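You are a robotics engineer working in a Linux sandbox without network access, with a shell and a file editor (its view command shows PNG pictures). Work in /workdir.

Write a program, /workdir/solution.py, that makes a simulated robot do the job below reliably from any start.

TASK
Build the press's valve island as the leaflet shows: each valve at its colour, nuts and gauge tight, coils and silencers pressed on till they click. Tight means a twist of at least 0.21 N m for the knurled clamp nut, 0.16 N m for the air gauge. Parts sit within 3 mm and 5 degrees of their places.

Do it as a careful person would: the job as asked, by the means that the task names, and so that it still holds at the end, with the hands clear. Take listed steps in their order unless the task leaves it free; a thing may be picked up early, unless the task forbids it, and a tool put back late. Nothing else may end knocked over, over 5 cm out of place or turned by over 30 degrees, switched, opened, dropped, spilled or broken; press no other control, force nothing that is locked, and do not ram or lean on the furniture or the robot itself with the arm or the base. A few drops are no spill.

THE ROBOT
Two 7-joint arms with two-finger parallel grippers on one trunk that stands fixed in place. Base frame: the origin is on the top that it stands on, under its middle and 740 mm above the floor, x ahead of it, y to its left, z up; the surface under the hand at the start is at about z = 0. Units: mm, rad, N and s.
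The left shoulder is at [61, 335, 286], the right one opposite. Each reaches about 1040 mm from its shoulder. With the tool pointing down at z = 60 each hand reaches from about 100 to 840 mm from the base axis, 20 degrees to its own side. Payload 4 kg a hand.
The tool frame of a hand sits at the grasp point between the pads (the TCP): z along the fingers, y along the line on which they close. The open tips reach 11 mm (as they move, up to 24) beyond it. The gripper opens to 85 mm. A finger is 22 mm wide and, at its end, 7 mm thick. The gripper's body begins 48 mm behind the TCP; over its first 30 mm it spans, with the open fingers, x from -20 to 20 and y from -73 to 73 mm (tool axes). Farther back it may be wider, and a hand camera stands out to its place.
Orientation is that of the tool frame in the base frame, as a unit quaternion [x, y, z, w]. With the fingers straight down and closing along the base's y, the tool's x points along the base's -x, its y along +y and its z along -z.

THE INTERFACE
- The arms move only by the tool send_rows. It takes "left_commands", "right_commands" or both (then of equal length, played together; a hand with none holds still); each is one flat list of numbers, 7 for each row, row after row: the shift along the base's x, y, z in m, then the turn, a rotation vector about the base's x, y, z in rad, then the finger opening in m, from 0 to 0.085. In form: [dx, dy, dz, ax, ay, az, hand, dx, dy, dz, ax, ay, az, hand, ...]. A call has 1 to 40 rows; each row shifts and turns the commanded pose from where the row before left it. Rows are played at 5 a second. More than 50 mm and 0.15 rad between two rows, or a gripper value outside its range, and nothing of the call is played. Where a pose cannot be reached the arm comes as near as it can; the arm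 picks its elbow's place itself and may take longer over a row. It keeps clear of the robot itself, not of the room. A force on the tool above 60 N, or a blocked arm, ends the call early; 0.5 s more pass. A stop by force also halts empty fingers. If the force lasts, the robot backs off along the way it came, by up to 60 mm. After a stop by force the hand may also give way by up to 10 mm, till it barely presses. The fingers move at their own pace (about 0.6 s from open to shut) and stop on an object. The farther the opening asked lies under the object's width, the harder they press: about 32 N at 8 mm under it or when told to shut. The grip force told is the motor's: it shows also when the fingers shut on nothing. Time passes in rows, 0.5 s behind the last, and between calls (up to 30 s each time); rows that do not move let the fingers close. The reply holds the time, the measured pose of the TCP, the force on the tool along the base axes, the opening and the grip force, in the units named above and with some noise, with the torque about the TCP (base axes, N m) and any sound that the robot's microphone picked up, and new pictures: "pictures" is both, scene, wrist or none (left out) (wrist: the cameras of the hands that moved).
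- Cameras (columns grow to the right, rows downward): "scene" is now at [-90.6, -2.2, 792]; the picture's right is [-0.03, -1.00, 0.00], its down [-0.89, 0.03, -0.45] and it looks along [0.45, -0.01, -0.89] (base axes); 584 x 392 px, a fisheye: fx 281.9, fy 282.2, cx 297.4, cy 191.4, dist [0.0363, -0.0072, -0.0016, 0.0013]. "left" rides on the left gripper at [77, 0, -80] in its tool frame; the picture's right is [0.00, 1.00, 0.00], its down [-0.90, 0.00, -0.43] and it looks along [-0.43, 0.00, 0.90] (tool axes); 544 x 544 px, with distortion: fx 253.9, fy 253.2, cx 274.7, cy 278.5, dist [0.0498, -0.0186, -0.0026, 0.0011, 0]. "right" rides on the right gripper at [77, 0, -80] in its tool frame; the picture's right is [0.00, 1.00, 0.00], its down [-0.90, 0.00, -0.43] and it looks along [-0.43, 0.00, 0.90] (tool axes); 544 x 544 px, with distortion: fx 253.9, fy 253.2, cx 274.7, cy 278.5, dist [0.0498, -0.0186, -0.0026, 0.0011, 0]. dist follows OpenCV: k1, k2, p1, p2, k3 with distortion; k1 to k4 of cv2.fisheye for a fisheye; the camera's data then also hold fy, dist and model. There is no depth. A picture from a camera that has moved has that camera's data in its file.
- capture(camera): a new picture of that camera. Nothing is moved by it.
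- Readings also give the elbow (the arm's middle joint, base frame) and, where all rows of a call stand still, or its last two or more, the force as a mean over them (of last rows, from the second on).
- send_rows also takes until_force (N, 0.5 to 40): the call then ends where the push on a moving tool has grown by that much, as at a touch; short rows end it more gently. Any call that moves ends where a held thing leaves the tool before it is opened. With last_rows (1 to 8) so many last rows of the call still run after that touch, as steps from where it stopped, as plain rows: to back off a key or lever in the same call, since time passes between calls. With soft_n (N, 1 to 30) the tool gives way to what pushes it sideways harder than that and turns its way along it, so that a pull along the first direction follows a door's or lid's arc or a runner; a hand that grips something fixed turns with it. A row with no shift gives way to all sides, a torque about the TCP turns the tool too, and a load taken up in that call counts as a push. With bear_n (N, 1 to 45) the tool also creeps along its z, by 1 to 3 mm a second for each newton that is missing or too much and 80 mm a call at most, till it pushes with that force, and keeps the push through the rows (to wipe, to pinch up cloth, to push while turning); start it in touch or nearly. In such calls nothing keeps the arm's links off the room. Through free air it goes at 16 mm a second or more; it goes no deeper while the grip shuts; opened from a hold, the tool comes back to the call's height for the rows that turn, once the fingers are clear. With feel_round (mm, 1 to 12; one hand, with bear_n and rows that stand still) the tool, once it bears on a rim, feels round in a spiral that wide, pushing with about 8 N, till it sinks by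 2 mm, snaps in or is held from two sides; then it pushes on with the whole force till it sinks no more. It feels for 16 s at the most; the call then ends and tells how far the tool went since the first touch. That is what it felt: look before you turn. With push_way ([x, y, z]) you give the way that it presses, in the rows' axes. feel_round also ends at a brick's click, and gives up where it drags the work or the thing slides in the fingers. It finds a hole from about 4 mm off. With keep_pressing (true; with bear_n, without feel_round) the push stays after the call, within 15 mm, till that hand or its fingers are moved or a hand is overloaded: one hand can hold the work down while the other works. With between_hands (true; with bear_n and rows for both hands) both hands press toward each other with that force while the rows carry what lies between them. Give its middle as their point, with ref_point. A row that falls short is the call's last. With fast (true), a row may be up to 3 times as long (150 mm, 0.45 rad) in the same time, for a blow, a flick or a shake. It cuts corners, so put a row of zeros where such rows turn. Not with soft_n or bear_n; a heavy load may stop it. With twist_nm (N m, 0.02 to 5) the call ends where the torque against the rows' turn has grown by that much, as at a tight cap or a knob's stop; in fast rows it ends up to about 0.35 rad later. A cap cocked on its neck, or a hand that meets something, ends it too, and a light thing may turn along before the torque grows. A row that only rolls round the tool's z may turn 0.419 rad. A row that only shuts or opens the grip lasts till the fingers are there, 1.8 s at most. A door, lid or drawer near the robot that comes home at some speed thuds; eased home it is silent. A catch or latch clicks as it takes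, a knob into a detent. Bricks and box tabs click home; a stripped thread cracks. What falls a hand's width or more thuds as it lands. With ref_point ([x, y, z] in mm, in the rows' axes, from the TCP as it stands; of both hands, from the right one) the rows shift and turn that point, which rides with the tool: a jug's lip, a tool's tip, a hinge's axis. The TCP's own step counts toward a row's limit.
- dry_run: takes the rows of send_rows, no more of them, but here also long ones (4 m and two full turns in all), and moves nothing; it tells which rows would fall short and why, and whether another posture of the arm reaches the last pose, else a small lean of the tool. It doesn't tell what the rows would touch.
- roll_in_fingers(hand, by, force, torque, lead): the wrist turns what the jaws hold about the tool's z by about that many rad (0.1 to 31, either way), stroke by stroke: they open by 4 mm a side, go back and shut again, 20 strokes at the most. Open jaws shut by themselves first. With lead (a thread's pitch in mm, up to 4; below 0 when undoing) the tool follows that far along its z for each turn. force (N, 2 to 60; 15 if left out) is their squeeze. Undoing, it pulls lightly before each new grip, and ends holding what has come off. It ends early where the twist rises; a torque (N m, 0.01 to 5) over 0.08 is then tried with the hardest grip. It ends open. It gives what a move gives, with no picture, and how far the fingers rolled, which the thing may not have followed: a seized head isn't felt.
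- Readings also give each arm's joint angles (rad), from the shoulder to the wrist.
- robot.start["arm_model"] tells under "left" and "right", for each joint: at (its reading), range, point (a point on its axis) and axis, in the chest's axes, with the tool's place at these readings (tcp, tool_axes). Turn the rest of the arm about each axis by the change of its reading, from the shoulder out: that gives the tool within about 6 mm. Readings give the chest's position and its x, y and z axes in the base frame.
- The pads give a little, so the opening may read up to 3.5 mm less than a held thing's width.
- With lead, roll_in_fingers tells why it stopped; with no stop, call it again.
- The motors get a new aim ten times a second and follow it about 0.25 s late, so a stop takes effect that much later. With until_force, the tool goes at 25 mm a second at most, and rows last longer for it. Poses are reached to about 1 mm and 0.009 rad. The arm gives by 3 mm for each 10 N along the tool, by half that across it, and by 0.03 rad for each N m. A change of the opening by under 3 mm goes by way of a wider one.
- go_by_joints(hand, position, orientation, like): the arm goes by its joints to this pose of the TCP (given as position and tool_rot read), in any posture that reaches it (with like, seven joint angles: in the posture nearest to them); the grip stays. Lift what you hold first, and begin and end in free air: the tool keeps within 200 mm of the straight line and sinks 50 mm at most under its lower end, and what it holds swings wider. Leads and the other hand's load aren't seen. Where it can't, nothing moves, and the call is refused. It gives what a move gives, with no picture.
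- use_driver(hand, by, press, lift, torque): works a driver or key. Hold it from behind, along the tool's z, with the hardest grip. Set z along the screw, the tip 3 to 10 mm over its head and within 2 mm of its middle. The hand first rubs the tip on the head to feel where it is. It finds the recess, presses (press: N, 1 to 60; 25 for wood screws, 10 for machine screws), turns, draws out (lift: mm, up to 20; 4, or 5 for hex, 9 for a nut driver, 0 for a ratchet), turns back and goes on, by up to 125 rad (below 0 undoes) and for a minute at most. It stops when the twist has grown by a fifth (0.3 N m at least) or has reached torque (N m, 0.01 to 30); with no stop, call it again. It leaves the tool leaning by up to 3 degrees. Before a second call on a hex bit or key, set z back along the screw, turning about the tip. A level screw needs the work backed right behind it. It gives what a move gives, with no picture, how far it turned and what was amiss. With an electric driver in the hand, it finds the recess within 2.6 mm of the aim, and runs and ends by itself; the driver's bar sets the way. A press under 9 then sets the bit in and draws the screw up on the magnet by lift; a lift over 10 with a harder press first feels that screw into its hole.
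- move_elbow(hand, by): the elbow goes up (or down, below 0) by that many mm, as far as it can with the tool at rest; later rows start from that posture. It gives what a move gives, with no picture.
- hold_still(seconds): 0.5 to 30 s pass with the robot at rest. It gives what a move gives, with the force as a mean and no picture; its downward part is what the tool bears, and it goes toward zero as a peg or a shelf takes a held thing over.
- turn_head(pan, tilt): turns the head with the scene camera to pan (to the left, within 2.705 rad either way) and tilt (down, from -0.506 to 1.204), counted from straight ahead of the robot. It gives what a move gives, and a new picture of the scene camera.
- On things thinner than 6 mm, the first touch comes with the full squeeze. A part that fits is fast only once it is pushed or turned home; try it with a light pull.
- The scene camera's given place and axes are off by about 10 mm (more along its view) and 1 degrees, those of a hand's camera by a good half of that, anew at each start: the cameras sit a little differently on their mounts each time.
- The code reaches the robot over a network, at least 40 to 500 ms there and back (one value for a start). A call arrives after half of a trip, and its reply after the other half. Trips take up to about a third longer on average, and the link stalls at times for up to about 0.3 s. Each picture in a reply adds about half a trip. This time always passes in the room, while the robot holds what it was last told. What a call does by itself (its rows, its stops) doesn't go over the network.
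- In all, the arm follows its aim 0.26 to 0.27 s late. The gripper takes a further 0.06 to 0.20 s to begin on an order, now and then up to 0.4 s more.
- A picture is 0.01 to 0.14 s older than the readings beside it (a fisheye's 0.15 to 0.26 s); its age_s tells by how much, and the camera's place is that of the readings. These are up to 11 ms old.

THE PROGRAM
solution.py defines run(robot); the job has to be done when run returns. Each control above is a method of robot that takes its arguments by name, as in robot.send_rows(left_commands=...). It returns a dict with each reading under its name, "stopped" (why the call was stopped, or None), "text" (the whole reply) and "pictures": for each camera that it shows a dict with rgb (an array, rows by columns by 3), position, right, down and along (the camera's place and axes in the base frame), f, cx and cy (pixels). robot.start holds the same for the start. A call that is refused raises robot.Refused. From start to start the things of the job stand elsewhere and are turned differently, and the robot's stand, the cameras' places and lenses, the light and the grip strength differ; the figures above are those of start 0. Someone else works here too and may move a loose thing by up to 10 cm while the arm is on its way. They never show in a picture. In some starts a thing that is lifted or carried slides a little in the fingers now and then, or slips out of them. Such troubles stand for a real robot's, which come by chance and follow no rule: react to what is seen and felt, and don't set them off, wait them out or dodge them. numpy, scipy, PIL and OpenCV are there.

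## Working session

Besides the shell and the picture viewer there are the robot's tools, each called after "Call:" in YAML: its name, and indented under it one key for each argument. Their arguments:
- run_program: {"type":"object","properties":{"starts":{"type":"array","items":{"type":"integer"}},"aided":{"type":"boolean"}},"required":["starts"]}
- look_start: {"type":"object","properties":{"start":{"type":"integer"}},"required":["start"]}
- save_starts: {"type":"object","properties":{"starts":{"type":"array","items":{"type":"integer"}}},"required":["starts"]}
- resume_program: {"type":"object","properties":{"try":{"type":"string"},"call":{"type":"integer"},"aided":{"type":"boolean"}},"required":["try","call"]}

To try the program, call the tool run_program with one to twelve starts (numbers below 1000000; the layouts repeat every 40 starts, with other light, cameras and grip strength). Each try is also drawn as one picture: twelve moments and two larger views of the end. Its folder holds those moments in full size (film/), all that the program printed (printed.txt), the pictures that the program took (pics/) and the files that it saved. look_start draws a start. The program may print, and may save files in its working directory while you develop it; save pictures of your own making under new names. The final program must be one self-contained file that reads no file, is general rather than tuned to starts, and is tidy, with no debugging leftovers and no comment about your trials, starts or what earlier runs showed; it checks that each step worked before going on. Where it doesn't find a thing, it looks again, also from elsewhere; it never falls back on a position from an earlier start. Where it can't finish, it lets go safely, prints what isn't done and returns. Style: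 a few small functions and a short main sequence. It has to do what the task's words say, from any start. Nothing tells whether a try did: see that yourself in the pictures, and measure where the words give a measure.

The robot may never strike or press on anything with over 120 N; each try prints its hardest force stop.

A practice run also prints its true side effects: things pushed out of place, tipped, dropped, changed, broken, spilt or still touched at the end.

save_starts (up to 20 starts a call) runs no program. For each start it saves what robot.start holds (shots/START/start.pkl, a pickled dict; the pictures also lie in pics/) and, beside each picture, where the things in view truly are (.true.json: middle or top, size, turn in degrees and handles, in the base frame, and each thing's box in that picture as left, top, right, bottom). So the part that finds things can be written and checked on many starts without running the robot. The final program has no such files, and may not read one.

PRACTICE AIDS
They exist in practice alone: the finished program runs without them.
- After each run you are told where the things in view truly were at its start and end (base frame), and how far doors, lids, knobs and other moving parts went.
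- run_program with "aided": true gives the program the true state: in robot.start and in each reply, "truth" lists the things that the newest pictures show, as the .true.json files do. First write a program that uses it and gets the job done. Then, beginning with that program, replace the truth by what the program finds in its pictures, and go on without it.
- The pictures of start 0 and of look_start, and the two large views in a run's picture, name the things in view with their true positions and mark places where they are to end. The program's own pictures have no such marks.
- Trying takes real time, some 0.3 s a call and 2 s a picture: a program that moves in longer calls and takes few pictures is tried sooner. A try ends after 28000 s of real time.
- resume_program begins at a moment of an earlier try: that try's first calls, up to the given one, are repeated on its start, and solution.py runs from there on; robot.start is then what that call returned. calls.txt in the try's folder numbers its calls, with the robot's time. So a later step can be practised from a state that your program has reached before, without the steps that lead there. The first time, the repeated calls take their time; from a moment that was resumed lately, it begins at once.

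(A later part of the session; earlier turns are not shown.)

Call:
run_program:
  starts: [2,3,8,9,10,11,19,21]
  aided: true

```text
start 2: the program ran to its end; ended at 104 s after 45 calls; force stops 0; side effects: none; picture: runs/013_start2/film.png
truly, at the start (base frame, mm): throttle plate middle [480.0, 518.0, 6.0], turned -75.0 degrees; blue valve middle [345.0, 360.0, 24.0], turned -173.0 degrees; throttle plate middle [457.0, 40.0, 6.0], turned 77.0 degrees; red valve middle [432.0, 147.0, 24.0], turned 163.0 degrees; throttle plate middle [546.0, 195.0, 6.0], turned -55.0 degrees; green valve middle [368.0, 439.0, 24.0], turned -96.0 degrees; throttle plate middle [193.0, 400.0, 6.0], turned -81.0 degrees; yellow valve middle [397.0, 230.0, 24.0], turned 156.0 degrees; black clamp bar middle [295.0, 506.0, 5.0], turned 86.0 degrees; black coil middle [142.0, -208.0, 16.0], turned 39.0 degrees; black coil middle [208.0, -297.0, 16.0], turned 111.0 degrees; black coil middle [203.0, -375.0, 16.0], turned 94.0 degrees; black coil middle [258.0, -462.0, 16.0], turned 8.0 degrees; knurled clamp nut middle [475.0, -84.0, 7.0], turned -35.0 degrees; white silencer middle [355.0, -176.0, 8.0], turned 106.0 degrees; knurled clamp nut middle [566.0, -326.0, 7.0], turned -161.0 degrees
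truly, at the end (base frame, mm): throttle plate middle [480.0, 518.0, 6.0], turned -75.0 degrees; blue valve middle [345.0, 360.0, 24.0], turned -173.0 degrees; throttle plate middle [457.0, 40.0, 6.0], turned 77.0 degrees; red valve middle [432.0, 147.0, 24.0], turned 163.0 degrees; throttle plate middle [546.0, 195.0, 6.0], turned -55.0 degrees; green valve middle [368.0, 439.0, 24.0], turned -96.0 degrees; throttle plate middle [193.0, 400.0, 6.0], turned -81.0 degrees; yellow valve middle [397.0, 230.0, 24.0], turned 156.0 degrees; black clamp bar middle [295.0, 506.0, 5.0], turned 86.0 degrees; black coil middle [142.0, -208.0, 16.0], turned 39.0 degrees; black coil middle [208.0, -297.0, 16.0], turned 111.0 degrees; black coil middle [203.0, -375.0, 16.0], turned 94.0 degrees; black coil middle [258.0, -462.0, 16.0], turned 8.0 degrees; knurled clamp nut middle [475.0, -84.0, 7.0], turned -35.0 degrees; white silencer middle [355.0, -176.0, 8.0], turned 106.0 degrees; knurled clamp nut middle [566.0, -326.0, 7.0], turned -161.0 degrees
6, 329.9] F[0.6, -0.6, 0.0] g85.3 q[-1.0, 0.2, 0.2, 1.6, -0.0, 1.4, -1.5]  
   #28 73.9 r send n2  p[222.1, -673.8, 329.5] F[0.0, 0.1, -0.3] g85.3 q[-1.0, 0.2, 0.2, 1.6, -0.0, 1.4, -1.5]   PIC12
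   #29 76.1 r send n7  p[419.4, -461.6, 331.2] F[-0.3, 0.0, 0.7] g85.3 q[-0.5, 0.2, -0.2, 1.6, 0.0, 1.4, -1.6]  
   #30 77.1 r send n2  p[419.2, -462.1, 331.3] F[0.2, 0.6, 0.4] g85.3 q[-0.5, 0.2, -0.2, 1.6, 0.0, 1.4, -1.6]   PIC13
   #31 79.3 r send n7  p[404.6, -169.1, 330.8] F[-0.8, -0.8, 0.3] g85.3 q[0.0, 0.2, -0.5, 1.6, 0.1, 1.4, -1.7]  
   #32 80.3 r send n2  p[405.0, -169.5, 331.1] F[-0.2, 0.2, 0.2] g85.3 q[0.0, 0.2, -0.5, 1.6, 0.1, 1.4, -1.7]   PIC14
   #33 82.5 r send n7  p[188.7, 27.6, 328.6] F[0.0, 0.1, -0.2] g85.3 q[0.5, 0.3, -0.9, 1.6, 0.2, 1.4, -1.8]  
   #34 83.5 r send n2  p[189.2, 27.4, 328.9] F[-0.4, 0.4, 0.1] g85.3 q[0.5, 0.3, -0.9, 1.6, 0.2, 1.4, -1.8]   PIC15
   #35 85.1 r send n5  p[307.3, 65.4, 143.6] F[-0.1, 0.2, 0.6] g85.3 q[0.6, 0.6, -0.6, 1.7, 0.4, 1.0, -2.1]  
   #36 86.1 r send n2  p[307.4, 64.9, 143.7] F[-0.4, 0.5, 0.7] g85.3 q[0.6, 0.6, -0.6, 1.7, 0.4, 1.0, -2.1]   PIC16
want [309.  65. 144.] [-1.01  0.55  0.    1.68  0.    0.91  1.76]
   #37 88.3 r send n8  p[235.8, -70.7, 160.1] F[0.5, -0.1, 0.0] g85.3 q[0.1, 0.7, -1.1, 1.9, 0.4, 1.2, -1.1]  
   #38 89.3 r send n2  p[236.0, -70.4, 159.9] F[0.5, -0.2, 1.0] g85.3 q[0.1, 0.7, -1.1, 1.9, 0.4, 1.2, -1.1]   PIC17
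want [235. -72. 160.] [-0.81  0.43  0.    1.91  0.19  1.12  0.4 ]
   #39 91.1 r send n6  p[255.2, -29.8, 254.8] F[1.0, 0.3, 0.1] g85.3 q[0.1, 0.5, -1.4, 1.8, 0.5, 1.3, -0.6]  
   #40 92.1 r send n2  p[255.0, -29.9, 254.3] F[0.0, -0.5, 0.9] g85.3 q[0.1, 0.5, -1.4, 1.8, 0.5, 1.3, -0.6]   PIC18
want [255. -31. 254.] [-0.99  0.18  0.    1.85  0.    1.12  0.  ]
   #41 93.9 r send n6  p[432.5, -13.8, 229.8] F[0.3, -0.6, 0.5] g85.3 q[-0.2, 1.0, -1.6, 1.6, 0.9, 1.3, 0.4]  
   #42 94.9 r send n2  p[432.5, -13.7, 229.8] F[-0.1, 0.8, -0.3] g85.3 q[-0.2, 1.0, -1.6, 1.6, 0.9, 1.3, 0.4]   PIC19
want [432. -16. 229.] [-0.55  0.43  0.    1.61  0.29  1.03 -1.37]
   #43 97.1 r send n8  p[314.3, -35.6, 143.1] F[-0.7, 0.1, 0.6] g85.3 q[0.0, 1.1, -1.6, 1.9, 1.1, 1.4, 1.0]  
   #44 98.1 r send n2  p[314.4, -35.4, 143.4] F[-0.4, 0.7, -0.3] g85.3 q[0.0, 1.1, -1.6, 1.9, 1.1, 1.4, 1.0]   PIC20
want [315. -33. 144.] [-0.86  0.41  0.    1.94 -0.    0.8  -2.05]
   #45 104.4 r send n28  p[175.3, -652.2, 339.4] F[0.7, -0.1, -0.4] g85.3 q[-2.3, 0.4, -1.5, 1.6, 0.4, 1.5, -0.5]  
real time 130 s, cpu 2 s 18:55:33

start 3: the program ran to its end; ended at 105 s after 45 calls; force stops 0; side effects: none; picture: runs/013_start3/film.png
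truly, at the start (base frame, mm): throttle plate middle [403.0, -64.0, 6.0], turned 122.0 degrees; blue valve middle [280.0, 292.0, 24.0], turned 94.0 degrees; throttle plate middle [342.0, 392.0, 6.0], turned -172.0 degrees; red valve middle [374.0, 254.0, 24.0], turned 87.0 degrees; throttle plate middle [93.0, 204.0, 6.0], turned -171.0 degrees; green valve middle [407.0, 401.0, 24.0], turned 28.0 degrees; throttle plate middle [299.0, 495.0, 6.0], turned -169.0 degrees; yellow valve middle [397.0, 310.0, 24.0], turned 115.0 degrees; black clamp bar middle [544.0, 341.0, 5.0], turned 123.0 degrees; black coil middle [185.0, -257.0, 16.0], turned 80.0 degrees; black coil middle [232.0, -351.0, 16.0], turned -108.0 degrees; black coil middle [310.0, -388.0, 16.0], turned 8.0 degrees; black coil middle [260.0, -403.0, 16.0], turned -35.0 degrees; knurled clamp nut middle [389.0, -125.0, 7.0], turned -27.0 degrees; white silencer middle [449.0, -254.0, 24.0], turned -33.0 degrees; knurled clamp nut middle [525.0, -365.0, 7.0], turned -52.0 degrees
truly, at the end (base frame, mm): throttle plate middle [403.0, -64.0, 6.0], turned 122.0 degrees; blue valve middle [280.0, 292.0, 24.0], turned 94.0 degrees; throttle plate middle [342.0, 392.0, 6.0], turned -172.0 degrees; red valve middle [374.0, 254.0, 24.0], turned 87.0 degrees; throttle plate middle [93.0, 204.0, 6.0], turned -171.0 degrees; green valve middle [407.0, 401.0, 24.0], turned 28.0 degrees; throttle plate middle [299.0, 495.0, 6.0], turned -169.0 degrees; yellow valve middle [397.0, 310.0, 24.0], turned 115.0 degrees; black clamp bar middle [544.0, 341.0, 5.0], turned 123.0 degrees; black coil middle [185.0, -257.0, 16.0], turned 80.0 degrees; black coil middle [232.0, -351.0, 16.0], turned -108.0 degrees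; black coil middle [310.0, -388.0, 16.0], turned 8.0 degrees; black coil middle [260.0, -403.0, 16.0], turned -35.0 degrees; knurled clamp nut middle [389.0, -125.0, 7.0], turned -27.0 degrees; white silencer middle [449.0, -254.0, 24.0], turned -33.0 degrees; knurled clamp nut middle [525.0, -365.0, 7.0], turned -52.0 degrees
9, 330.9] F[0.6, 0.3, 0.0] g84.9 q[-1.1, 0.2, 0.1, 1.6, -0.0, 1.4, -1.6]  
   #28 74.0 r send n2  p[221.2, -672.7, 331.0] F[-0.3, 0.4, -0.6] g84.9 q[-1.1, 0.2, 0.1, 1.6, -0.0, 1.4, -1.6]   PIC12
   #29 76.2 r send n7  p[416.5, -461.3, 332.6] F[0.7, -0.7, 0.6] g84.9 q[-0.6, 0.2, -0.3, 1.6, 0.1, 1.4, -1.6]  
   #30 77.2 r send n2  p[416.5, -461.4, 332.4] F[0.6, -0.3, 0.7] g84.9 q[-0.6, 0.2, -0.3, 1.6, 0.1, 1.4, -1.6]   PIC13
   #31 79.4 r send n7  p[404.2, -169.8, 328.6] F[0.8, 1.3, -0.3] g84.9 q[-0.1, 0.2, -0.7, 1.6, 0.1, 1.4, -1.7]  
   #32 80.4 r send n2  p[404.5, -170.7, 328.9] F[0.9, 0.0, 0.1] g84.9 q[-0.1, 0.2, -0.7, 1.6, 0.1, 1.4, -1.7]   PIC14
   #33 82.5 r send n7  p[188.5, 28.7, 329.2] F[0.4, 0.6, 1.0] g84.9 q[0.5, 0.3, -1.0, 1.6, 0.3, 1.4, -1.8]  
   #34 83.5 r send n2  p[188.7, 28.4, 329.3] F[0.5, -0.5, 0.0] g84.9 q[0.5, 0.3, -1.0, 1.6, 0.3, 1.4, -1.8]   PIC15
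   #35 85.2 r send n5  p[318.0, 72.7, 143.7] F[0.1, 0.4, 0.5] g84.9 q[0.6, 0.7, -0.7, 1.6, 0.5, 1.0, -2.2]  
   #36 86.2 r send n2  p[318.2, 72.6, 144.2] F[-0.7, -0.1, -0.3] g84.9 q[0.6, 0.7, -0.7, 1.6, 0.5, 1.0, -2.2]   PIC16
want [318.  73. 144.] [-1.    0.57  0.    1.64  0.    0.93  1.76]
   #37 88.4 r send n8  p[243.4, -62.8, 160.4] F[0.4, -0.4, -0.8] g84.9 q[0.1, 0.8, -1.2, 1.9, 0.4, 1.2, -1.1]  
   #38 89.4 r send n2  p[243.2, -62.8, 160.5] F[0.3, -0.1, -1.2] g84.9 q[0.1, 0.8, -1.2, 1.8, 0.4, 1.2, -1.1]   PIC17
want [243. -64. 160.] [-0.81  0.45  0.    1.88  0.19  1.13  0.41]
   #39 91.2 r send n6  p[261.4, -23.5, 254.7] F[0.1, -0.6, 0.6] g84.9 q[0.1, 0.6, -1.5, 1.8, 0.6, 1.3, -0.7]  
   #40 92.2 r send n2  p[261.3, -23.5, 254.3] F[0.5, 0.5, -0.4] g84.9 q[0.1, 0.6, -1.5, 1.8, 0.6, 1.3, -0.7]   PIC18
want [262. -23. 254.] [-0.99  0.2   0.    1.81 -0.    1.12  0.  ]
   #41 94.2 r send n6  p[440.0, -9.7, 229.0] F[-1.0, -0.2, 0.0] g84.9 q[-0.2, 1.0, -1.6, 1.5, 0.9, 1.4, 0.4]  
   #42 95.2 r send n2  p[440.0, -9.8, 229.1] F[0.3, -0.5, 0.1] g84.9 q[-0.2, 1.0, -1.6, 1.5, 0.9, 1.4, 0.4]   PIC19
want [440.  -9. 229.] [-0.55  0.45  0.    1.58  0.29  1.04 -1.36]
   #43 97.5 r send n8  p[324.0, -24.5, 143.5] F[-0.1, 0.0, 0.2] g84.9 q[0.1, 1.1, -1.6, 1.9, 1.1, 1.5, 1.0]  
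   #44 98.5 r send n2  p[324.1, -24.6, 143.3] F[0.8, -0.1, 0.4] g84.9 q[0.1, 1.1, -1.6, 1.9, 1.1, 1.5, 1.0]   PIC20
want [323. -26. 144.] [-0.86  0.43  0.    1.9  -0.    0.81 -2.05]
   #45 104.7 r send n28  p[175.2, -649.3, 339.4] F[0.7, 0.1, -0.8] g84.9 q[-2.3, 0.5, -1.7, 1.7, 0.5, 1.6, -0.6]  
real time 110 s, cpu 2 s 18:56:08

start 8: the program ran to its end; ended at 107 s after 45 calls; force stops 0; side effects: none; picture: runs/013_start8/film.png
truly, at the start (base frame, mm): throttle plate middle [269.0, 256.0, 6.0], turned -98.0 degrees; blue valve middle [360.0, 156.0, 24.0], turned -77.0 degrees; throttle plate middle [109.0, 188.0, 6.0], turned -138.0 degrees; red valve middle [406.0, 92.0, 24.0], turned -72.0 degrees; throttle plate middle [372.0, -26.0, 6.0], turned 86.0 degrees; green valve middle [161.0, 365.0, 24.0], turned -87.0 degrees; throttle plate middle [518.0, 203.0, 6.0], turned 166.0 degrees; yellow valve middle [236.0, 165.0, 24.0], turned 83.0 degrees; black clamp bar middle [354.0, 441.0, 5.0], turned 12.0 degrees; black coil middle [74.0, -247.0, 16.0], turned 48.0 degrees; black coil middle [185.0, -426.0, 16.0], turned -86.0 degrees; black coil middle [209.0, -565.0, 16.0], turned 77.0 degrees; knurled clamp nut middle [453.0, -215.0, 7.0], turned -30.0 degrees; white silencer middle [395.0, -315.0, 24.0], turned 143.0 degrees; knurled clamp nut middle [369.0, -446.0, 7.0], turned 84.0 degrees; white silencer middle [248.0, -371.0, 24.0], turned -179.0 degrees
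truly, at the end (base frame, mm): throttle plate middle [269.0, 256.0, 6.0], turned -98.0 degrees; blue valve middle [360.0, 156.0, 24.0], turned -77.0 degrees; throttle plate middle [109.0, 188.0, 6.0], turned -138.0 degrees; red valve middle [406.0, 92.0, 24.0], turned -72.0 degrees; throttle plate middle [372.0, -26.0, 6.0], turned 86.0 degrees; green valve middle [161.0, 365.0, 24.0], turned -87.0 degrees; throttle plate middle [518.0, 203.0, 6.0], turned 166.0 degrees; yellow valve middle [236.0, 165.0, 24.0], turned 83.0 degrees; black clamp bar middle [354.0, 441.0, 5.0], turned 12.0 degrees; black coil middle [74.0, -247.0, 16.0], turned 48.0 degrees; black coil middle [185.0, -426.0, 16.0], turned -86.0 degrees; black coil middle [107.0, -470.0, 16.0], turned -87.0 degrees; black coil middle [209.0, -565.0, 16.0], turned 77.0 degrees; knurled clamp nut middle [453.0, -215.0, 7.0], turned -30.0 degrees; white silencer middle [395.0, -315.0, 24.0], turned 143.0 degrees; knurled clamp nut middle [369.0, -446.0, 7.0], turned 84.0 degrees
[-1.1, 0.2, 0.1, 1.6, -0.0, 1.4, -1.6]  
   #28 73.7 r send n2  p[220.1, -673.1, 333.3] F[-0.8, 1.3, 0.0] g85.2 q[-1.1, 0.2, 0.1, 1.6, -0.0, 1.4, -1.6]   PIC12
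   #29 76.6 r send n7  p[418.8, -462.2, 327.8] F[-0.1, 0.0, 0.0] g85.2 q[-0.6, 0.2, -0.3, 1.6, 0.1, 1.4, -1.6]  
   #30 78.4 r send n2  p[418.9, -461.0, 327.6] F[-0.2, 0.2, -1.2] g85.2 q[-0.6, 0.2, -0.3, 1.6, 0.1, 1.4, -1.6]   PIC13
   #31 80.7 r send n7  p[403.2, -170.1, 332.6] F[0.1, 0.1, 0.6] g85.2 q[-0.1, 0.2, -0.7, 1.6, 0.1, 1.4, -1.7]  
   #32 81.7 r send n2  p[403.4, -170.6, 332.8] F[-0.5, 0.6, -0.3] g85.2 q[-0.1, 0.2, -0.7, 1.6, 0.1, 1.4, -1.7]   PIC14
   #33 84.1 r send n7  p[189.4, 30.5, 326.5] F[0.5, 0.7, -1.1] g85.2 q[0.5, 0.3, -1.0, 1.6, 0.3, 1.4, -1.8]  
   #34 85.2 r send n2  p[189.8, 30.2, 326.7] F[-0.1, 0.1, -0.2] g85.2 q[0.5, 0.3, -1.0, 1.6, 0.3, 1.4, -1.8]   PIC15
   #35 87.0 r send n5  p[267.6, -23.4, 146.0] F[0.7, 0.5, 0.6] g85.2 q[0.4, 0.5, -0.7, 2.0, 0.4, 0.8, -2.2]  
   #36 88.0 r send n2  p[267.4, -22.9, 146.3] F[-0.6, -1.2, 0.1] g85.2 q[0.4, 0.5, -0.7, 2.0, 0.4, 0.8, -2.2]   PIC16
want [267. -20. 144.] [-0.98  0.37  0.    2.    0.    0.77  1.76]
   #37 90.4 r send n8  p[188.7, -153.9, 160.3] F[-0.8, -1.0, 0.2] g85.2 q[-0.2, 0.6, -1.2, 2.2, 0.3, 1.1, -1.0]  
   #38 91.4 r send n2  p[188.8, -154.0, 160.2] F[0.1, -1.1, -1.1] g85.2 q[-0.2, 0.6, -1.2, 2.2, 0.3, 1.1, -1.0]   PIC17
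want [ 189. -155.  160.] [-0.72  0.26  0.    2.19  0.18  1.01  0.34]
   #39 93.3 r send n6  p[209.8, -115.3, 254.8] F[-0.2, -0.2, -0.4] g85.2 q[-0.4, 0.4, -1.8, 2.1, 0.5, 1.2, -0.6]  
   #40 94.4 r send n2  p[209.8, -115.4, 253.6] F[-0.2, 0.1, 0.3] g85.2 q[-0.4, 0.4, -1.8, 2.1, 0.5, 1.2, -0.6]   PIC18
want [ 210. -114.  254.] [-0.96 -0.04 -0.    2.09 -0.    1.1  -0.  ]
   #41 96.3 r send n6  p[388.0, -106.3, 230.8] F[0.6, 0.3, -0.2] g85.2 q[-0.5, 1.0, -1.8, 1.8, 0.9, 1.3, 0.3]  
   #42 97.4 r send n2  p[387.0, -106.0, 230.7] F[0.2, 0.4, 0.4] g85.2 q[-0.5, 1.0, -1.8, 1.8, 0.9, 1.3, 0.3]   PIC19
want [ 388. -105.  229.] [-0.4   0.25  0.    1.88  0.31  0.98 -1.51]
   #43 99.7 r send n8  p[270.2, -117.6, 143.0] F[-0.2, -0.6, 0.3] g85.2 q[-0.1, 1.1, -1.8, 2.2, 1.1, 1.4, 0.8]  
   #44 100.8 r send n2  p[270.6, -117.5, 143.3] F[0.2, 0.9, 0.8] g85.2 q[-0.1, 1.1, -1.8, 2.2, 1.1, 1.4, 0.8]   PIC20
want [ 270. -119.  144.] [-0.79  0.24  0.    2.22 -0.    0.69 -2.1 ]
   #45 107.1 r send n28  p[176.4, -648.5, 337.5] F[-0.1, -0.2, 0.5] g85.2 q[-2.3, 0.6, -1.8, 1.7, 0.6, 1.6, -0.7]  
real time 112 s, cpu 2 s 18:56:07

start 9: the program ran to its end; ended at 111 s after 45 calls; force stops 0; side effects: none; picture: runs/013_start9/film.png
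truly, at the start (base frame, mm): throttle plate middle [98.0, -169.0, 6.0], turned 13.0 degrees; blue valve middle [259.0, 157.0, 24.0], turned 35.0 degrees; throttle plate middle [350.0, -93.0, 6.0], turned -88.0 degrees; red valve middle [261.0, 51.0, 24.0], turned -134.0 degrees; throttle plate middle [78.0, 152.0, 6.0], turned 69.0 degrees; green valve middle [136.0, 279.0, 24.0], turned 166.0 degrees; throttle plate middle [61.0, 70.0, 6.0], turned -91.0 degrees; yellow valve middle [353.0, 147.0, 24.0], turned -81.0 degrees; black clamp bar middle [465.0, 210.0, 5.0], turned 113.0 degrees; black coil middle [188.0, -440.0, 16.0], turned -5.0 degrees; black coil middle [96.0, -587.0, 16.0], turned -175.0 degrees; black coil middle [328.0, -675.0, 16.0], turned 150.0 degrees; knurled clamp nut middle [384.0, -362.0, 7.0], turned 8.0 degrees; white silencer middle [272.0, -447.0, 8.0], turned -54.0 degrees; knurled clamp nut middle [368.0, -481.0, 7.0], turned 27.0 degrees; white silencer middle [272.0, -499.0, 24.0], turned 135.0 degrees
truly, at the end (base frame, mm): throttle plate middle [98.0, -169.0, 6.0], turned 13.0 degrees; blue valve middle [259.0, 157.0, 24.0], turned 35.0 degrees; throttle plate middle [350.0, -93.0, 6.0], turned -88.0 degrees; red valve middle [261.0, 51.0, 24.0], turned -134.0 degrees; throttle plate middle [78.0, 152.0, 6.0], turned 69.0 degrees; green valve middle [136.0, 279.0, 24.0], turned 166.0 degrees; throttle plate middle [61.0, 70.0, 6.0], turned -91.0 degrees; yellow valve middle [353.0, 147.0, 24.0], turned -81.0 degrees; black clamp bar middle [465.0, 210.0, 5.0], turned 113.0 degrees; black coil middle [129.0, -485.0, 16.0], turned -160.0 degrees; black coil middle [188.0, -440.0, 16.0], turned -5.0 degrees; black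 coil middle [96.0, -587.0, 16.0], turned -175.0 degrees; black coil middle [328.0, -675.0, 16.0], turned 150.0 degrees; knurled clamp nut middle [384.0, -362.0, 7.0], turned 8.0 degrees; white silencer middle [272.0, -447.0, 8.0], turned -54.0 degrees; knurled clamp nut middle [368.0, -481.0, 7.0], turned 27.0 degrees
2, 0.0, 1.6, -0.0, 1.4, -1.6]  
   #28 73.5 r send n2  p[222.7, -676.4, 330.7] F[0.6, 0.2, 1.0] g85.1 q[-1.1, 0.2, 0.0, 1.6, -0.0, 1.4, -1.6]   PIC12
   #29 76.1 r send n7  p[420.3, -456.5, 326.6] F[-0.4, 0.1, 0.4] g85.1 q[-0.6, 0.2, -0.3, 1.6, 0.1, 1.4, -1.7]  
   #30 77.3 r send n2  p[420.2, -456.4, 326.6] F[-0.2, -0.3, 0.7] g85.1 q[-0.6, 0.2, -0.3, 1.6, 0.1, 1.4, -1.7]   PIC13
   #31 79.6 r send n7  p[401.6, -170.1, 333.2] F[-0.3, 0.2, 0.0] g85.1 q[-0.1, 0.2, -0.7, 1.6, 0.1, 1.4, -1.7]  
   #32 80.8 r send n2  p[401.4, -170.5, 333.4] F[-0.6, -0.6, 0.0] g85.1 q[-0.1, 0.2, -0.7, 1.6, 0.1, 1.4, -1.7]   PIC14
   #33 83.9 r send n7  p[191.9, 25.6, 329.4] F[-0.2, 0.9, -0.5] g85.1 q[0.5, 0.3, -1.0, 1.6, 0.2, 1.4, -1.8]  
   #34 85.2 r send n2  p[191.9, 25.6, 329.4] F[-0.3, 0.2, 0.4] g85.1 q[0.5, 0.3, -1.0, 1.6, 0.2, 1.4, -1.8]   PIC15
   #35 88.3 r send n7  p[285.5, -155.3, 147.6] F[-0.2, -0.8, -0.1] g85.1 q[0.1, 0.3, -0.7, 2.2, 0.2, 0.7, -2.0]  
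   #36 89.5 r send n2  p[285.5, -155.4, 147.5] F[-0.3, 0.1, -0.3] g85.1 q[0.1, 0.3, -0.7, 2.2, 0.2, 0.7, -2.0]   PIC16
want [ 288. -157.  144.] [-0.65  0.21  0.    2.25  0.    0.68  1.77]
   #37 92.0 r send n8  p[170.5, -256.7, 158.4] F[0.0, 1.0, -0.9] g85.1 q[-0.7, 0.3, -1.1, 2.4, 0.1, 0.9, -0.6]  
   #38 93.2 r send n2  p[170.4, -256.8, 158.8] F[0.4, 0.1, -0.5] g85.1 q[-0.7, 0.3, -1.1, 2.4, 0.1, 0.9, -0.6]   PIC17
want [ 169. -258.  160.] [-0.29  0.1   0.    2.42  0.15  0.96  0.26]
   #39 96.5 r send n6  p[201.3, -226.9, 254.1] F[-1.1, 0.1, -0.5] g85.1 q[-1.3, 0.4, -2.3, 2.2, 0.3, 1.2, -0.5]  
   #40 97.6 r send n2  p[201.3, -226.8, 254.2] F[0.5, 0.0, -0.2] g85.1 q[-1.3, 0.4, -2.3, 2.2, 0.3, 1.2, -0.5]   PIC18
want [ 202. -227.  254.] [-0.63 -0.27 -0.    2.26  0.    1.15  0.  ]
   #41 100.0 r send n6  p[375.9, -281.4, 228.6] F[0.3, 0.1, 1.1] g85.1 q[-1.1, 0.9, -1.8, 2.0, 0.8, 1.3, 0.4]  
   #42 101.2 r send n2  p[375.9, -281.3, 228.5] F[0.0, 0.6, -0.5] g85.1 q[-1.1, 0.9, -1.8, 2.0, 0.8, 1.2, 0.4]   PIC19
want [ 373. -277.  229.] [ 0.08  0.1   0.    2.07  0.32  0.98 -1.68]
   #43 103.7 r send n8  p[255.1, -248.9, 143.4] F[-0.1, 0.2, 0.6] g85.1 q[-0.7, 0.9, -1.9, 2.4, 0.9, 1.3, 0.8]  
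   #44 104.9 r send n2  p[255.6, -248.7, 143.6] F[0.3, -0.1, -0.5] g85.1 q[-0.7, 0.9, -1.9, 2.4, 0.9, 1.3, 0.8]   PIC20
want [ 258. -251.  144.] [-0.38  0.06  0.    2.44 -0.    0.63 -2.17]
   #45 111.0 r send n26  p[174.9, -648.7, 338.7] F[-0.3, 0.0, -0.5] g85.1 q[-2.3, 0.5, -1.6, 1.7, 0.5, 1.5, -0.6]  
real time 114 s, cpu 2 s 18:56:07

start 10: the program ran to its end; ended at 100 s after 45 calls; force stops 0; side effects: none; picture: runs/013_start10/film.png
truly, at the start (base frame, mm): throttle plate middle [368.0, -87.0, 6.0], turned -115.0 degrees; blue valve middle [301.0, 220.0, 24.0], turned -41.0 degrees; throttle plate middle [173.0, 69.0, 6.0], turned -90.0 degrees; red valve middle [279.0, 53.0, 24.0], turned 14.0 degrees; throttle plate middle [299.0, 328.0, 6.0], turned 129.0 degrees; green valve middle [401.0, 254.0, 24.0], turned -14.0 degrees; throttle plate middle [331.0, 141.0, 6.0], turned 90.0 degrees; yellow valve middle [195.0, 160.0, 24.0], turned -77.0 degrees; black clamp bar middle [497.0, 236.0, 5.0], turned -117.0 degrees; black coil middle [118.0, -274.0, 16.0], turned 67.0 degrees; black coil middle [228.0, -519.0, 16.0], turned -79.0 degrees; black coil middle [19.0, -515.0, 16.0], turned 40.0 degrees; black coil middle [56.0, -648.0, 16.0], turned 103.0 degrees; knurled clamp nut middle [357.0, -373.0, 7.0], turned -154.0 degrees; white silencer middle [315.0, -280.0, 24.0], turned -120.0 degrees; knurled clamp nut middle [470.0, -451.0, 7.0], turned 22.0 degrees
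truly, at the end (base frame, mm): throttle plate middle [368.0, -87.0, 6.0], turned -115.0 degrees; blue valve middle [301.0, 220.0, 24.0], turned -41.0 degrees; throttle plate middle [173.0, 69.0, 6.0], turned -90.0 degrees; red valve middle [279.0, 53.0, 24.0], turned 14.0 degrees; throttle plate middle [299.0, 328.0, 6.0], turned 129.0 degrees; green valve middle [401.0, 254.0, 24.0], turned -14.0 degrees; throttle plate middle [331.0, 141.0, 6.0], turned 90.0 degrees; yellow valve middle [195.0, 160.0, 24.0], turned -77.0 degrees; black clamp bar middle [497.0, 236.0, 5.0], turned -117.0 degrees; black coil middle [118.0, -274.0, 16.0], turned 67.0 degrees; black coil middle [228.0, -519.0, 16.0], turned -79.0 degrees; black coil middle [19.0, -515.0, 16.0], turned 40.0 degrees; black coil middle [56.0, -648.0, 16.0], turned 103.0 degrees; knurled clamp nut middle [357.0, -373.0, 7.0], turned -154.0 degrees; white silencer middle [315.0, -280.0, 24.0], turned -120.0 degrees; knurled clamp nut middle [470.0, -451.0, 7.0], turned 22.0 degrees
.2, 0.2, 1.6, -0.0, 1.4, -1.5]  
   #28 64.1 r send n2  p[221.4, -673.0, 328.4] F[0.0, -0.6, -0.3] g84.9 q[-1.0, 0.2, 0.2, 1.6, -0.0, 1.4, -1.5]   PIC12
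   #29 67.1 r send n7  p[416.4, -461.4, 329.7] F[0.8, 0.0, 0.0] g84.9 q[-0.5, 0.2, -0.2, 1.6, 0.0, 1.4, -1.6]  
   #30 68.9 r send n2  p[417.3, -460.4, 329.9] F[0.5, -0.2, -0.4] g84.9 q[-0.5, 0.2, -0.2, 1.6, 0.0, 1.4, -1.6]   PIC13
   #31 71.9 r send n7  p[404.0, -170.6, 332.6] F[0.8, 0.3, 0.5] g84.9 q[0.0, 0.2, -0.5, 1.6, 0.1, 1.4, -1.7]  
   #32 73.7 r send n2  p[404.1, -170.7, 331.5] F[1.1, -0.1, 0.1] g84.9 q[0.0, 0.2, -0.5, 1.6, 0.1, 1.4, -1.7]   PIC14
   #33 76.1 r send n7  p[188.3, 27.1, 328.2] F[0.5, 0.2, -0.5] g84.9 q[0.5, 0.3, -0.9, 1.6, 0.2, 1.4, -1.8]  
   #34 77.2 r send n2  p[189.1, 26.9, 328.5] F[0.2, -0.2, 0.7] g84.9 q[0.5, 0.3, -0.9, 1.6, 0.2, 1.4, -1.8]   PIC15
   #35 79.1 r send n6  p[291.9, -146.4, 145.9] F[-0.3, 0.2, -0.5] g84.9 q[0.2, 0.3, -0.6, 2.2, 0.2, 0.7, -2.0]  
   #36 80.2 r send n2  p[291.4, -146.0, 146.6] F[-0.4, -0.4, -0.2] g84.9 q[0.2, 0.3, -0.6, 2.2, 0.2, 0.7, -2.0]   PIC16
want [ 291. -148.  144.] [-0.67  0.23  0.    2.23  0.    0.69  1.77]
   #37 82.6 r send n8  p[173.1, -253.1, 158.8] F[0.7, 0.3, -0.4] g84.9 q[-0.5, 0.2, -0.9, 2.4, 0.0, 0.9, -0.5]  
   #38 83.7 r send n2  p[173.5, -253.0, 158.9] F[-0.1, 0.1, 0.1] g84.9 q[-0.5, 0.2, -0.9, 2.4, 0.0, 0.9, -0.5]   PIC17
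want [ 174. -251.  160.] [-0.32  0.11  0.    2.4   0.15  0.96  0.27]
   #39 85.7 r send n6  p[206.3, -218.9, 252.6] F[0.0, 0.0, -0.6] g84.9 q[-0.4, -0.4, -0.7, 2.2, -0.2, 1.2, 0.5]  
   #40 86.7 r send n2  p[206.0, -218.6, 252.7] F[-0.2, -0.9, -0.9] g84.9 q[-0.4, -0.4, -0.7, 2.2, -0.2, 1.2, 0.5]   PIC18
want [ 206. -219.  254.] [-0.65 -0.24 -0.    2.25 -0.    1.14 -0.  ]
   #41 88.9 r send n6  p[377.8, -268.2, 228.3] F[0.9, 0.2, -1.0] g84.9 q[-0.7, 0.2, -0.8, 2.0, -0.2, 0.9, 1.5]  
   #42 90.0 r send n2  p[377.5, -267.7, 228.4] F[0.5, -0.5, -0.5] g84.9 q[-0.7, 0.2, -0.8, 2.0, -0.2, 0.9, 1.5]   PIC19
want [ 378. -266.  229.] [ 0.05  0.11  0.    2.05  0.32  0.97 -1.66]
   #43 92.4 r send n8  p[263.7, -240.0, 142.8] F[-0.2, -0.4, -0.2] g84.9 q[-0.4, 0.2, -1.0, 2.4, 0.2, 0.6, 1.9]  
   #44 93.5 r send n2  p[264.1, -240.0, 143.1] F[0.5, 0.3, -0.7] g84.9 q[-0.4, 0.2, -1.0, 2.4, 0.2, 0.6, 1.9]   PIC20
want [ 262. -242.  144.] [-0.41  0.08  0.    2.42 -0.    0.64 -2.16]
   #45 99.5 r send n26  p[174.1, -650.1, 341.3] F[-1.2, -0.4, -0.1] g84.9 q[-1.2, 0.1, 0.0, 1.7, -0.0, 1.4, 0.0]  
real time 122 s, cpu 2 s 18:55:35

start 11: the program ran to its end; ended at 109 s after 45 calls; force stops 0; side effects: none; picture: runs/013_start11/film.png
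truly, at the start (base frame, mm): throttle plate middle [190.0, 301.0, 6.0], turned 22.0 degrees; blue valve middle [515.0, 431.0, 24.0], turned 17.0 degrees; throttle plate middle [427.0, 358.0, 6.0], turned -79.0 degrees; red valve middle [289.0, 341.0, 24.0], turned -122.0 degrees; throttle plate middle [367.0, 180.0, 6.0], turned -65.0 degrees; green valve middle [297.0, 536.0, 24.0], turned 91.0 degrees; throttle plate middle [265.0, 410.0, 6.0], turned 173.0 degrees; yellow valve middle [498.0, 270.0, 24.0], turned -110.0 degrees; black clamp bar middle [466.0, 120.0, 5.0], turned 109.0 degrees; black coil middle [281.0, -195.0, 16.0], turned -93.0 degrees; black coil middle [131.0, -271.0, 16.0], turned 154.0 degrees; black coil middle [276.0, -246.0, 16.0], turned -125.0 degrees; black coil middle [159.0, -336.0, 16.0], turned -7.0 degrees; knurled clamp nut middle [485.0, -135.0, 7.0], turned 34.0 degrees; white silencer middle [366.0, -170.0, 24.0], turned -83.0 degrees; knurled clamp nut middle [473.0, -311.0, 7.0], turned -83.0 degrees
truly, at the end (base frame, mm): throttle plate middle [190.0, 301.0, 6.0], turned 22.0 degrees; blue valve middle [515.0, 431.0, 24.0], turned 17.0 degrees; throttle plate middle [427.0, 358.0, 6.0], turned -79.0 degrees; red valve middle [289.0, 341.0, 24.0], turned -122.0 degrees; throttle plate middle [367.0, 180.0, 6.0], turned -65.0 degrees; green valve middle [297.0, 536.0, 24.0], turned 91.0 degrees; throttle plate middle [265.0, 410.0, 6.0], turned 173.0 degrees; yellow valve middle [498.0, 270.0, 24.0], turned -110.0 degrees; black clamp bar middle [466.0, 120.0, 5.0], turned 109.0 degrees; black coil middle [281.0, -195.0, 16.0], turned -93.0 degrees; black coil middle [131.0, -271.0, 16.0], turned 154.0 degrees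; black coil middle [276.0, -246.0, 16.0], turned -125.0 degrees; black coil middle [159.0, -336.0, 16.0], turned -7.0 degrees; knurled clamp nut middle [485.0, -135.0, 7.0], turned 34.0 degrees; white silencer middle [366.0, -170.0, 24.0], turned -83.0 degrees; knurled clamp nut middle [473.0, -311.0, 7.0], turned -83.0 degrees
, 331.4] F[0.9, -0.1, 0.5] g84.9 q[-1.1, 0.2, 0.0, 1.6, 0.0, 1.4, -1.6]  
   #28 74.7 r send n2  p[218.6, -672.4, 331.4] F[-0.2, 0.2, 0.0] g84.9 q[-1.1, 0.2, 0.0, 1.6, 0.0, 1.4, -1.6]   PIC12
   #29 77.6 r send n7  p[418.3, -459.1, 329.3] F[-0.6, 0.3, -0.6] g84.9 q[-0.6, 0.2, -0.3, 1.6, 0.1, 1.4, -1.6]  
   #30 79.4 r send n2  p[418.4, -457.7, 328.9] F[-0.3, 0.0, 0.5] g84.9 q[-0.6, 0.2, -0.3, 1.6, 0.1, 1.4, -1.6]   PIC13
   #31 81.7 r send n7  p[402.2, -171.7, 329.1] F[-0.1, -0.2, -1.1] g84.9 q[-0.1, 0.2, -0.7, 1.6, 0.1, 1.4, -1.7]  
   #32 82.7 r send n2  p[402.4, -172.2, 329.2] F[0.3, 0.0, 0.3] g84.9 q[-0.1, 0.2, -0.7, 1.6, 0.1, 1.4, -1.7]   PIC14
   #33 85.0 r send n7  p[188.9, 24.3, 330.1] F[-0.7, 0.0, 0.4] g84.9 q[0.5, 0.3, -1.0, 1.6, 0.2, 1.4, -1.8]  
   #34 86.0 r send n2  p[189.0, 24.3, 330.0] F[0.6, -0.4, -0.1] g84.9 q[0.5, 0.3, -1.0, 1.6, 0.2, 1.4, -1.8]   PIC15
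   #35 88.1 r send n6  p[316.8, 121.8, 144.5] F[-0.1, -0.2, 0.4] g84.9 q[0.7, 0.8, -0.7, 1.5, 0.5, 1.1, -2.2]  
   #36 89.2 r send n2  p[316.9, 121.7, 145.4] F[-0.8, -0.1, 0.4] g84.9 q[0.7, 0.8, -0.7, 1.5, 0.5, 1.1, -2.2]   PIC16
want [314. 119. 144.] [-1.06  0.64  0.    1.5   0.    1.    1.76]
   #37 91.5 r send n8  p[246.6, -22.0, 160.8] F[0.1, -0.3, 0.6] g84.9 q[0.2, 0.8, -1.1, 1.7, 0.5, 1.3, -1.1]  
   #38 92.5 r send n2  p[246.6, -22.0, 160.7] F[0.1, 0.7, -0.1] g84.9 q[0.2, 0.8, -1.1, 1.7, 0.5, 1.3, -1.1]   PIC17
want [246. -21. 160.] [-0.88  0.51  0.    1.75  0.19  1.18  0.43]
   #39 94.6 r send n6  p[263.9, 19.8, 254.3] F[1.2, -0.2, 0.4] g84.9 q[0.2, 0.7, -1.4, 1.7, 0.7, 1.4, -0.7]  
   #40 95.7 r send n2  p[263.7, 19.6, 254.3] F[1.0, 1.0, -0.9] g84.9 q[0.2, 0.7, -1.4, 1.7, 0.7, 1.4, -0.7]   PIC18
want [264.  20. 254.] [-1.04  0.28  0.    1.7  -0.    1.15 -0.  ]
   #41 97.6 r send n6  p[439.9, 43.8, 229.0] F[-0.6, 0.5, -0.1] g84.9 q[-0.0, 1.1, -1.6, 1.4, 1.0, 1.4, 0.4]  
   #42 98.6 r send n2  p[439.4, 43.9, 229.1] F[0.3, 0.3, 0.1] g84.9 q[-0.0, 1.0, -1.6, 1.4, 1.0, 1.4, 0.4]   PIC19
want [440.  44. 229.] [-0.64  0.52  0.    1.45  0.28  1.08 -1.31]
   #43 101.0 r send n8  p[324.4, 21.0, 144.3] F[0.3, 0.0, 0.1] g84.9 q[0.2, 1.1, -1.6, 1.7, 1.1, 1.5, 1.0]  
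   #44 102.0 r send n2  p[324.5, 21.0, 144.2] F[0.2, 0.0, -0.5] g84.9 q[0.2, 1.1, -1.6, 1.7, 1.1, 1.5, 1.0]   PIC20
want [324.  21. 144.] [-0.92  0.5   0.    1.78 -0.    0.87 -2.04]
   #45 108.5 r send n29  p[176.1, -648.2, 339.6] F[0.2, -0.6, -0.4] g84.9 q[-2.3, 0.5, -1.6, 1.7, 0.5, 1.5, -0.6]  
real time 129 s, cpu 2 s 18:55:34

start 19: the program ran to its end; ended at 107 s after 45 calls; force stops 0; side effects: none; picture: runs/013_start19/film.png
truly, at the start (base frame, mm): throttle plate middle [362.0, 148.0, 6.0], turned -137.0 degrees; blue valve middle [145.0, 542.0, 24.0], turned -140.0 degrees; throttle plate middle [345.0, 290.0, 6.0], turned -69.0 degrees; red valve middle [343.0, 376.0, 24.0], turned 35.0 degrees; throttle plate middle [68.0, 612.0, 6.0], turned 77.0 degrees; green valve middle [99.0, 681.0, 24.0], turned -169.0 degrees; throttle plate middle [200.0, 688.0, 6.0], turned -92.0 degrees; yellow valve middle [305.0, 524.0, 24.0], turned -125.0 degrees; black clamp bar middle [441.0, 531.0, 5.0], turned 63.0 degrees; black coil middle [193.0, -83.0, 16.0], turned -15.0 degrees; black coil middle [100.0, -173.0, 16.0], turned -116.0 degrees; black coil middle [214.0, -203.0, 16.0], turned 74.0 degrees; black coil middle [230.0, -286.0, 16.0], turned 58.0 degrees; knurled clamp nut middle [381.0, 9.0, 7.0], turned -177.0 degrees; white silencer middle [341.0, 80.0, 24.0], turned -109.0 degrees; knurled clamp nut middle [457.0, -109.0, 7.0], turned 90.0 degrees
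truly, at the end (base frame, mm): throttle plate middle [362.0, 148.0, 6.0], turned -137.0 degrees; throttle plate middle [345.0, 290.0, 6.0], turned -69.0 degrees; red valve middle [343.0, 376.0, 24.0], turned 35.0 degrees; throttle plate middle [68.0, 612.0, 6.0], turned 77.0 degrees; green valve middle [99.0, 681.0, 24.0], turned -169.0 degrees; throttle plate middle [200.0, 688.0, 6.0], turned -92.0 degrees; yellow valve middle [305.0, 524.0, 24.0], turned -125.0 degrees; black clamp bar middle [441.0, 531.0, 5.0], turned 63.0 degrees; black coil middle [193.0, -83.0, 16.0], turned -15.0 degrees; black coil middle [100.0, -173.0, 16.0], turned -116.0 degrees; black coil middle [214.0, -203.0, 16.0], turned 74.0 degrees; black coil middle [230.0, -286.0, 16.0], turned 58.0 degrees; knurled clamp nut middle [381.0, 9.0, 7.0], turned -177.0 degrees; white silencer middle [341.0, 80.0, 24.0], turned -109.0 degrees; knurled clamp nut middle [457.0, -109.0, 7.0], turned 90.0 degrees; air gauge middle [305.0, -185.0, 28.0], turned -90.0 degrees
.5] F[0.3, -0.9, 0.4] g85.2 q[-1.1, 0.2, 0.0, 1.6, -0.0, 1.4, -1.6]  
   #28 73.2 r send n2  p[218.9, -673.2, 328.5] F[0.1, 0.7, 0.6] g85.2 q[-1.1, 0.2, 0.0, 1.6, -0.0, 1.4, -1.6]   PIC12
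   #29 75.5 r send n7  p[414.8, -461.1, 329.8] F[-0.7, -0.2, 0.5] g85.2 q[-0.6, 0.2, -0.3, 1.6, 0.1, 1.4, -1.6]  
   #30 76.6 r send n2  p[414.7, -461.3, 329.8] F[0.6, 0.8, -0.9] g85.2 q[-0.6, 0.2, -0.3, 1.6, 0.1, 1.4, -1.6]   PIC13
   #31 79.0 r send n7  p[406.4, -166.0, 330.5] F[0.1, -0.1, 0.4] g85.2 q[-0.1, 0.2, -0.7, 1.6, 0.2, 1.4, -1.7]  
   #32 80.0 r send n2  p[406.7, -166.4, 330.7] F[0.7, 0.1, 1.1] g85.2 q[-0.1, 0.2, -0.7, 1.6, 0.2, 1.4, -1.7]   PIC14
   #33 82.4 r send n7  p[190.7, 25.7, 327.8] F[-0.8, 0.6, -0.4] g85.2 q[0.5, 0.3, -1.0, 1.6, 0.2, 1.4, -1.8]  
   #34 83.5 r send n2  p[190.8, 25.6, 327.8] F[0.1, -1.4, 0.5] g85.2 q[0.5, 0.3, -1.0, 1.6, 0.2, 1.4, -1.8]   PIC15
   #35 85.9 r send n7  p[240.3, 266.8, 145.7] F[-0.4, -1.0, 1.0] g85.2 q[1.0, 1.0, -0.7, 1.0, 0.6, 1.4, -2.1]  
   #36 87.0 r send n2  p[240.2, 266.7, 145.5] F[0.3, 0.1, 0.8] g85.2 q[1.0, 1.0, -0.7, 1.0, 0.6, 1.4, -2.1]   PIC16
want [241. 265. 144.] [-1.27  0.88  0.    1.02  0.    1.24  1.76]
   #37 89.4 r send n8  p[206.9, 109.9, 159.9] F[0.2, -0.4, 0.0] g85.2 q[0.6, 1.0, -1.1, 1.3, 0.5, 1.5, -1.1]  
   #38 90.5 r send n2  p[207.0, 110.3, 159.6] F[-0.1, 0.0, 0.0] g85.2 q[0.6, 1.0, -1.1, 1.3, 0.5, 1.5, -1.1]   PIC17
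want [206. 113. 160.] [-1.13  0.72  0.    1.36  0.19  1.37  0.5 ]
   #39 92.6 r send n6  p[214.8, 158.3, 255.8] F[-0.8, -0.6, -0.8] g85.2 q[0.7, 0.8, -1.2, 1.3, 0.8, 1.5, -0.6]  
   #40 93.7 r send n2  p[214.8, 158.1, 255.4] F[-0.2, 0.6, 0.3] g85.2 q[0.7, 0.8, -1.2, 1.3, 0.8, 1.5, -0.6]   PIC18
want [214. 157. 254.] [-1.26  0.52  0.    1.33  0.    1.29  0.  ]
   #41 95.9 r send n6  p[380.2, 220.3, 229.2] F[-0.5, 0.6, 1.0] g85.2 q[0.5, 1.1, -1.5, 1.0, 1.0, 1.5, 0.5]  
   #42 97.0 r send n2  p[379.8, 220.3, 229.3] F[-0.6, 0.9, 0.2] g85.2 q[0.5, 1.1, -1.5, 1.0, 1.0, 1.5, 0.5]   PIC19
want [381. 219. 229.] [-0.93  0.76  0.    1.02  0.25  1.26 -1.19]
   #43 99.5 r send n8  p[274.5, 170.8, 143.8] F[0.2, -0.1, 0.1] g85.2 q[0.6, 1.2, -1.5, 1.4, 1.2, 1.6, 1.3]  
   #44 100.6 r send n2  p[274.5, 170.8, 143.7] F[-0.6, -1.1, -0.2] g85.2 q[0.6, 1.2, -1.5, 1.4, 1.2, 1.6, 1.3]   PIC20
want [273. 171. 144.] [-1.17  0.7   0.    1.39 -0.    1.06 -2.02]
   #45 107.4 r send n30  p[176.3, -648.9, 337.2] F[0.9, -0.7, -0.1] g85.2 q[-2.3, 0.4, -1.5, 1.7, 0.4, 1.5, -0.5]  
real time 127 s, cpu 2 s 18:55:34

start 21: the program ran to its end; ended at 109 s after 45 calls; force stops 0; side effects: none; picture: runs/013_start21/film.png
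truly, at the start (base frame, mm): throttle plate middle [433.0, 101.0, 6.0], turned 89.0 degrees; blue valve middle [544.0, 498.0, 24.0], turned -148.0 degrees; throttle plate middle [87.0, 561.0, 6.0], turned 26.0 degrees; red valve middle [428.0, 309.0, 24.0], turned -93.0 degrees; throttle plate middle [181.0, 327.0, 6.0], turned -165.0 degrees; green valve middle [511.0, 572.0, 24.0], turned -91.0 degrees; yellow valve middle [289.0, 532.0, 24.0], turned -75.0 degrees; black clamp bar middle [208.0, 463.0, 5.0], turned 178.0 degrees; black coil middle [238.0, -115.0, 16.0], turned -143.0 degrees; black coil middle [287.0, -160.0, 16.0], turned -167.0 degrees; black coil middle [176.0, -171.0, 16.0], turned -84.0 degrees; black coil middle [167.0, -302.0, 16.0], turned 88.0 degrees; knurled clamp nut middle [417.0, -13.0, 7.0], turned 69.0 degrees; white silencer middle [468.0, -29.0, 24.0], turned -74.0 degrees; knurled clamp nut middle [639.0, -77.0, 7.0], turned 78.0 degrees; white silencer middle [382.0, -145.0, 24.0], turned -99.0 degrees
truly, at the end (base frame, mm): throttle plate middle [433.0, 101.0, 6.0], turned 89.0 degrees; blue valve middle [544.0, 498.0, 24.0], turned -148.0 degrees; throttle plate middle [87.0, 561.0, 6.0], turned 26.0 degrees; red valve middle [428.0, 309.0, 24.0], turned -93.0 degrees; throttle plate middle [181.0, 327.0, 6.0], turned -165.0 degrees; green valve middle [511.0, 572.0, 24.0], turned -91.0 degrees; yellow valve middle [289.0, 532.0, 24.0], turned -75.0 degrees; black clamp bar middle [208.0, 463.0, 5.0], turned 178.0 degrees; black coil middle [238.0, -115.0, 16.0], turned -143.0 degrees; black coil middle [287.0, -160.0, 16.0], turned -167.0 degrees; black coil middle [176.0, -171.0, 16.0], turned -84.0 degrees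; black coil middle [167.0, -302.0, 16.0], turned 88.0 degrees; knurled clamp nut middle [417.0, -13.0, 7.0], turned 69.0 degrees; white silencer middle [468.0, -29.0, 24.0], turned -74.0 degrees; knurled clamp nut middle [639.0, -77.0, 7.0], turned 78.0 degrees; white silencer middle [382.0, -145.0, 24.0], turned -99.0 degrees
328.6] F[-0.2, -0.3, -0.2] g85.2 q[-1.1, 0.2, 0.1, 1.6, -0.0, 1.4, -1.6]  
   #28 72.6 r send n2  p[219.3, -677.6, 328.6] F[0.0, 0.0, 0.2] g85.2 q[-1.1, 0.2, 0.1, 1.6, -0.0, 1.4, -1.6]   PIC12
   #29 75.6 r send n7  p[419.2, -453.2, 330.9] F[0.3, -0.3, 0.4] g85.2 q[-0.6, 0.2, -0.3, 1.6, 0.1, 1.4, -1.7]  
   #30 77.5 r send n2  p[419.0, -451.9, 330.6] F[-0.4, -0.6, 0.0] g85.2 q[-0.6, 0.2, -0.3, 1.6, 0.1, 1.4, -1.7]   PIC13
   #31 80.2 r send n6  p[402.5, -174.5, 330.9] F[0.8, -0.4, 0.0] g85.2 q[-0.1, 0.2, -0.7, 1.6, 0.1, 1.4, -1.7]  
   #32 82.1 r send n2  p[401.3, -173.7, 330.9] F[-0.1, 0.0, 0.4] g85.2 q[-0.1, 0.2, -0.7, 1.6, 0.1, 1.4, -1.7]   PIC14
   #33 84.5 r send n7  p[190.8, 23.8, 330.1] F[0.1, 0.7, 0.7] g85.2 q[0.5, 0.3, -1.0, 1.6, 0.2, 1.4, -1.8]  
   #34 85.6 r send n2  p[191.3, 23.9, 329.7] F[-0.3, 0.9, 0.6] g85.2 q[0.5, 0.3, -1.0, 1.6, 0.2, 1.4, -1.8]   PIC15
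   #35 87.6 r send n6  p[270.1, 203.3, 144.1] F[0.1, -0.5, -0.1] g85.2 q[0.9, 0.9, -0.7, 1.2, 0.5, 1.2, -2.1]  
   #36 88.7 r send n2  p[270.3, 203.0, 143.8] F[-0.3, 0.3, 0.6] g85.2 q[0.9, 0.9, -0.7, 1.3, 0.5, 1.2, -2.1]   PIC16
want [272. 203. 144.] [-1.19  0.76  0.    1.26  0.    1.12  1.76]
   #37 91.1 r send n8  p[226.0, 57.4, 159.9] F[-0.1, -0.5, -0.4] g85.2 q[0.5, 0.9, -1.1, 1.5, 0.5, 1.4, -1.1]  
   #38 92.2 r send n2  p[226.2, 58.5, 159.9] F[0.3, 0.3, 0.4] g85.2 q[0.5, 0.9, -1.1, 1.5, 0.5, 1.4, -1.1]   PIC17
want [224.  55. 160.] [-1.03  0.62  0.    1.55  0.19  1.28  0.47]
   #39 94.2 r send n6  p[236.4, 96.8, 255.8] F[-1.0, 0.2, 0.1] g85.2 q[0.5, 0.8, -1.3, 1.5, 0.7, 1.5, -0.6]  
   #40 95.3 r send n2  p[236.4, 96.3, 255.8] F[0.1, 0.3, -0.2] g85.2 q[0.5, 0.8, -1.3, 1.5, 0.7, 1.5, -0.6]   PIC18
want [236.  98. 254.] [-1.18  0.41  0.    1.51 -0.    1.22 -0.  ]
   #41 97.3 r send n6  p[407.0, 146.4, 228.6] F[-0.1, 0.3, -1.0] g85.2 q[0.3, 1.1, -1.5, 1.2, 1.0, 1.5, 0.5]  
   #42 98.4 r send n2  p[406.8, 146.3, 229.1] F[-1.2, 0.9, 0.7] g85.2 q[0.3, 1.1, -1.5, 1.2, 1.0, 1.5, 0.4]   PIC19
want [407. 146. 229.] [-0.82  0.64  0.    1.23  0.26  1.17 -1.24]
   #43 100.8 r send n8  p[293.9, 107.3, 142.9] F[0.3, -0.5, 0.3] g85.2 q[0.4, 1.2, -1.5, 1.5, 1.2, 1.6, 1.1]  
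   #44 101.9 r send n2  p[294.0, 107.5, 143.4] F[-0.1, -0.5, 0.5] g85.2 q[0.4, 1.2, -1.5, 1.5, 1.2, 1.6, 1.1]   PIC20
want [296. 107. 144.] [-1.08  0.6   0.    1.58 -0.    0.96 -2.02]
   #45 108.8 r send n30  p[177.7, -648.6, 340.2] F[-0.3, 0.4, 0.2] g85.2 q[-2.3, 0.5, -1.6, 1.7, 0.5, 1.5, -0.6]  
real time 111 s, cpu 2 s 18:56:05
```

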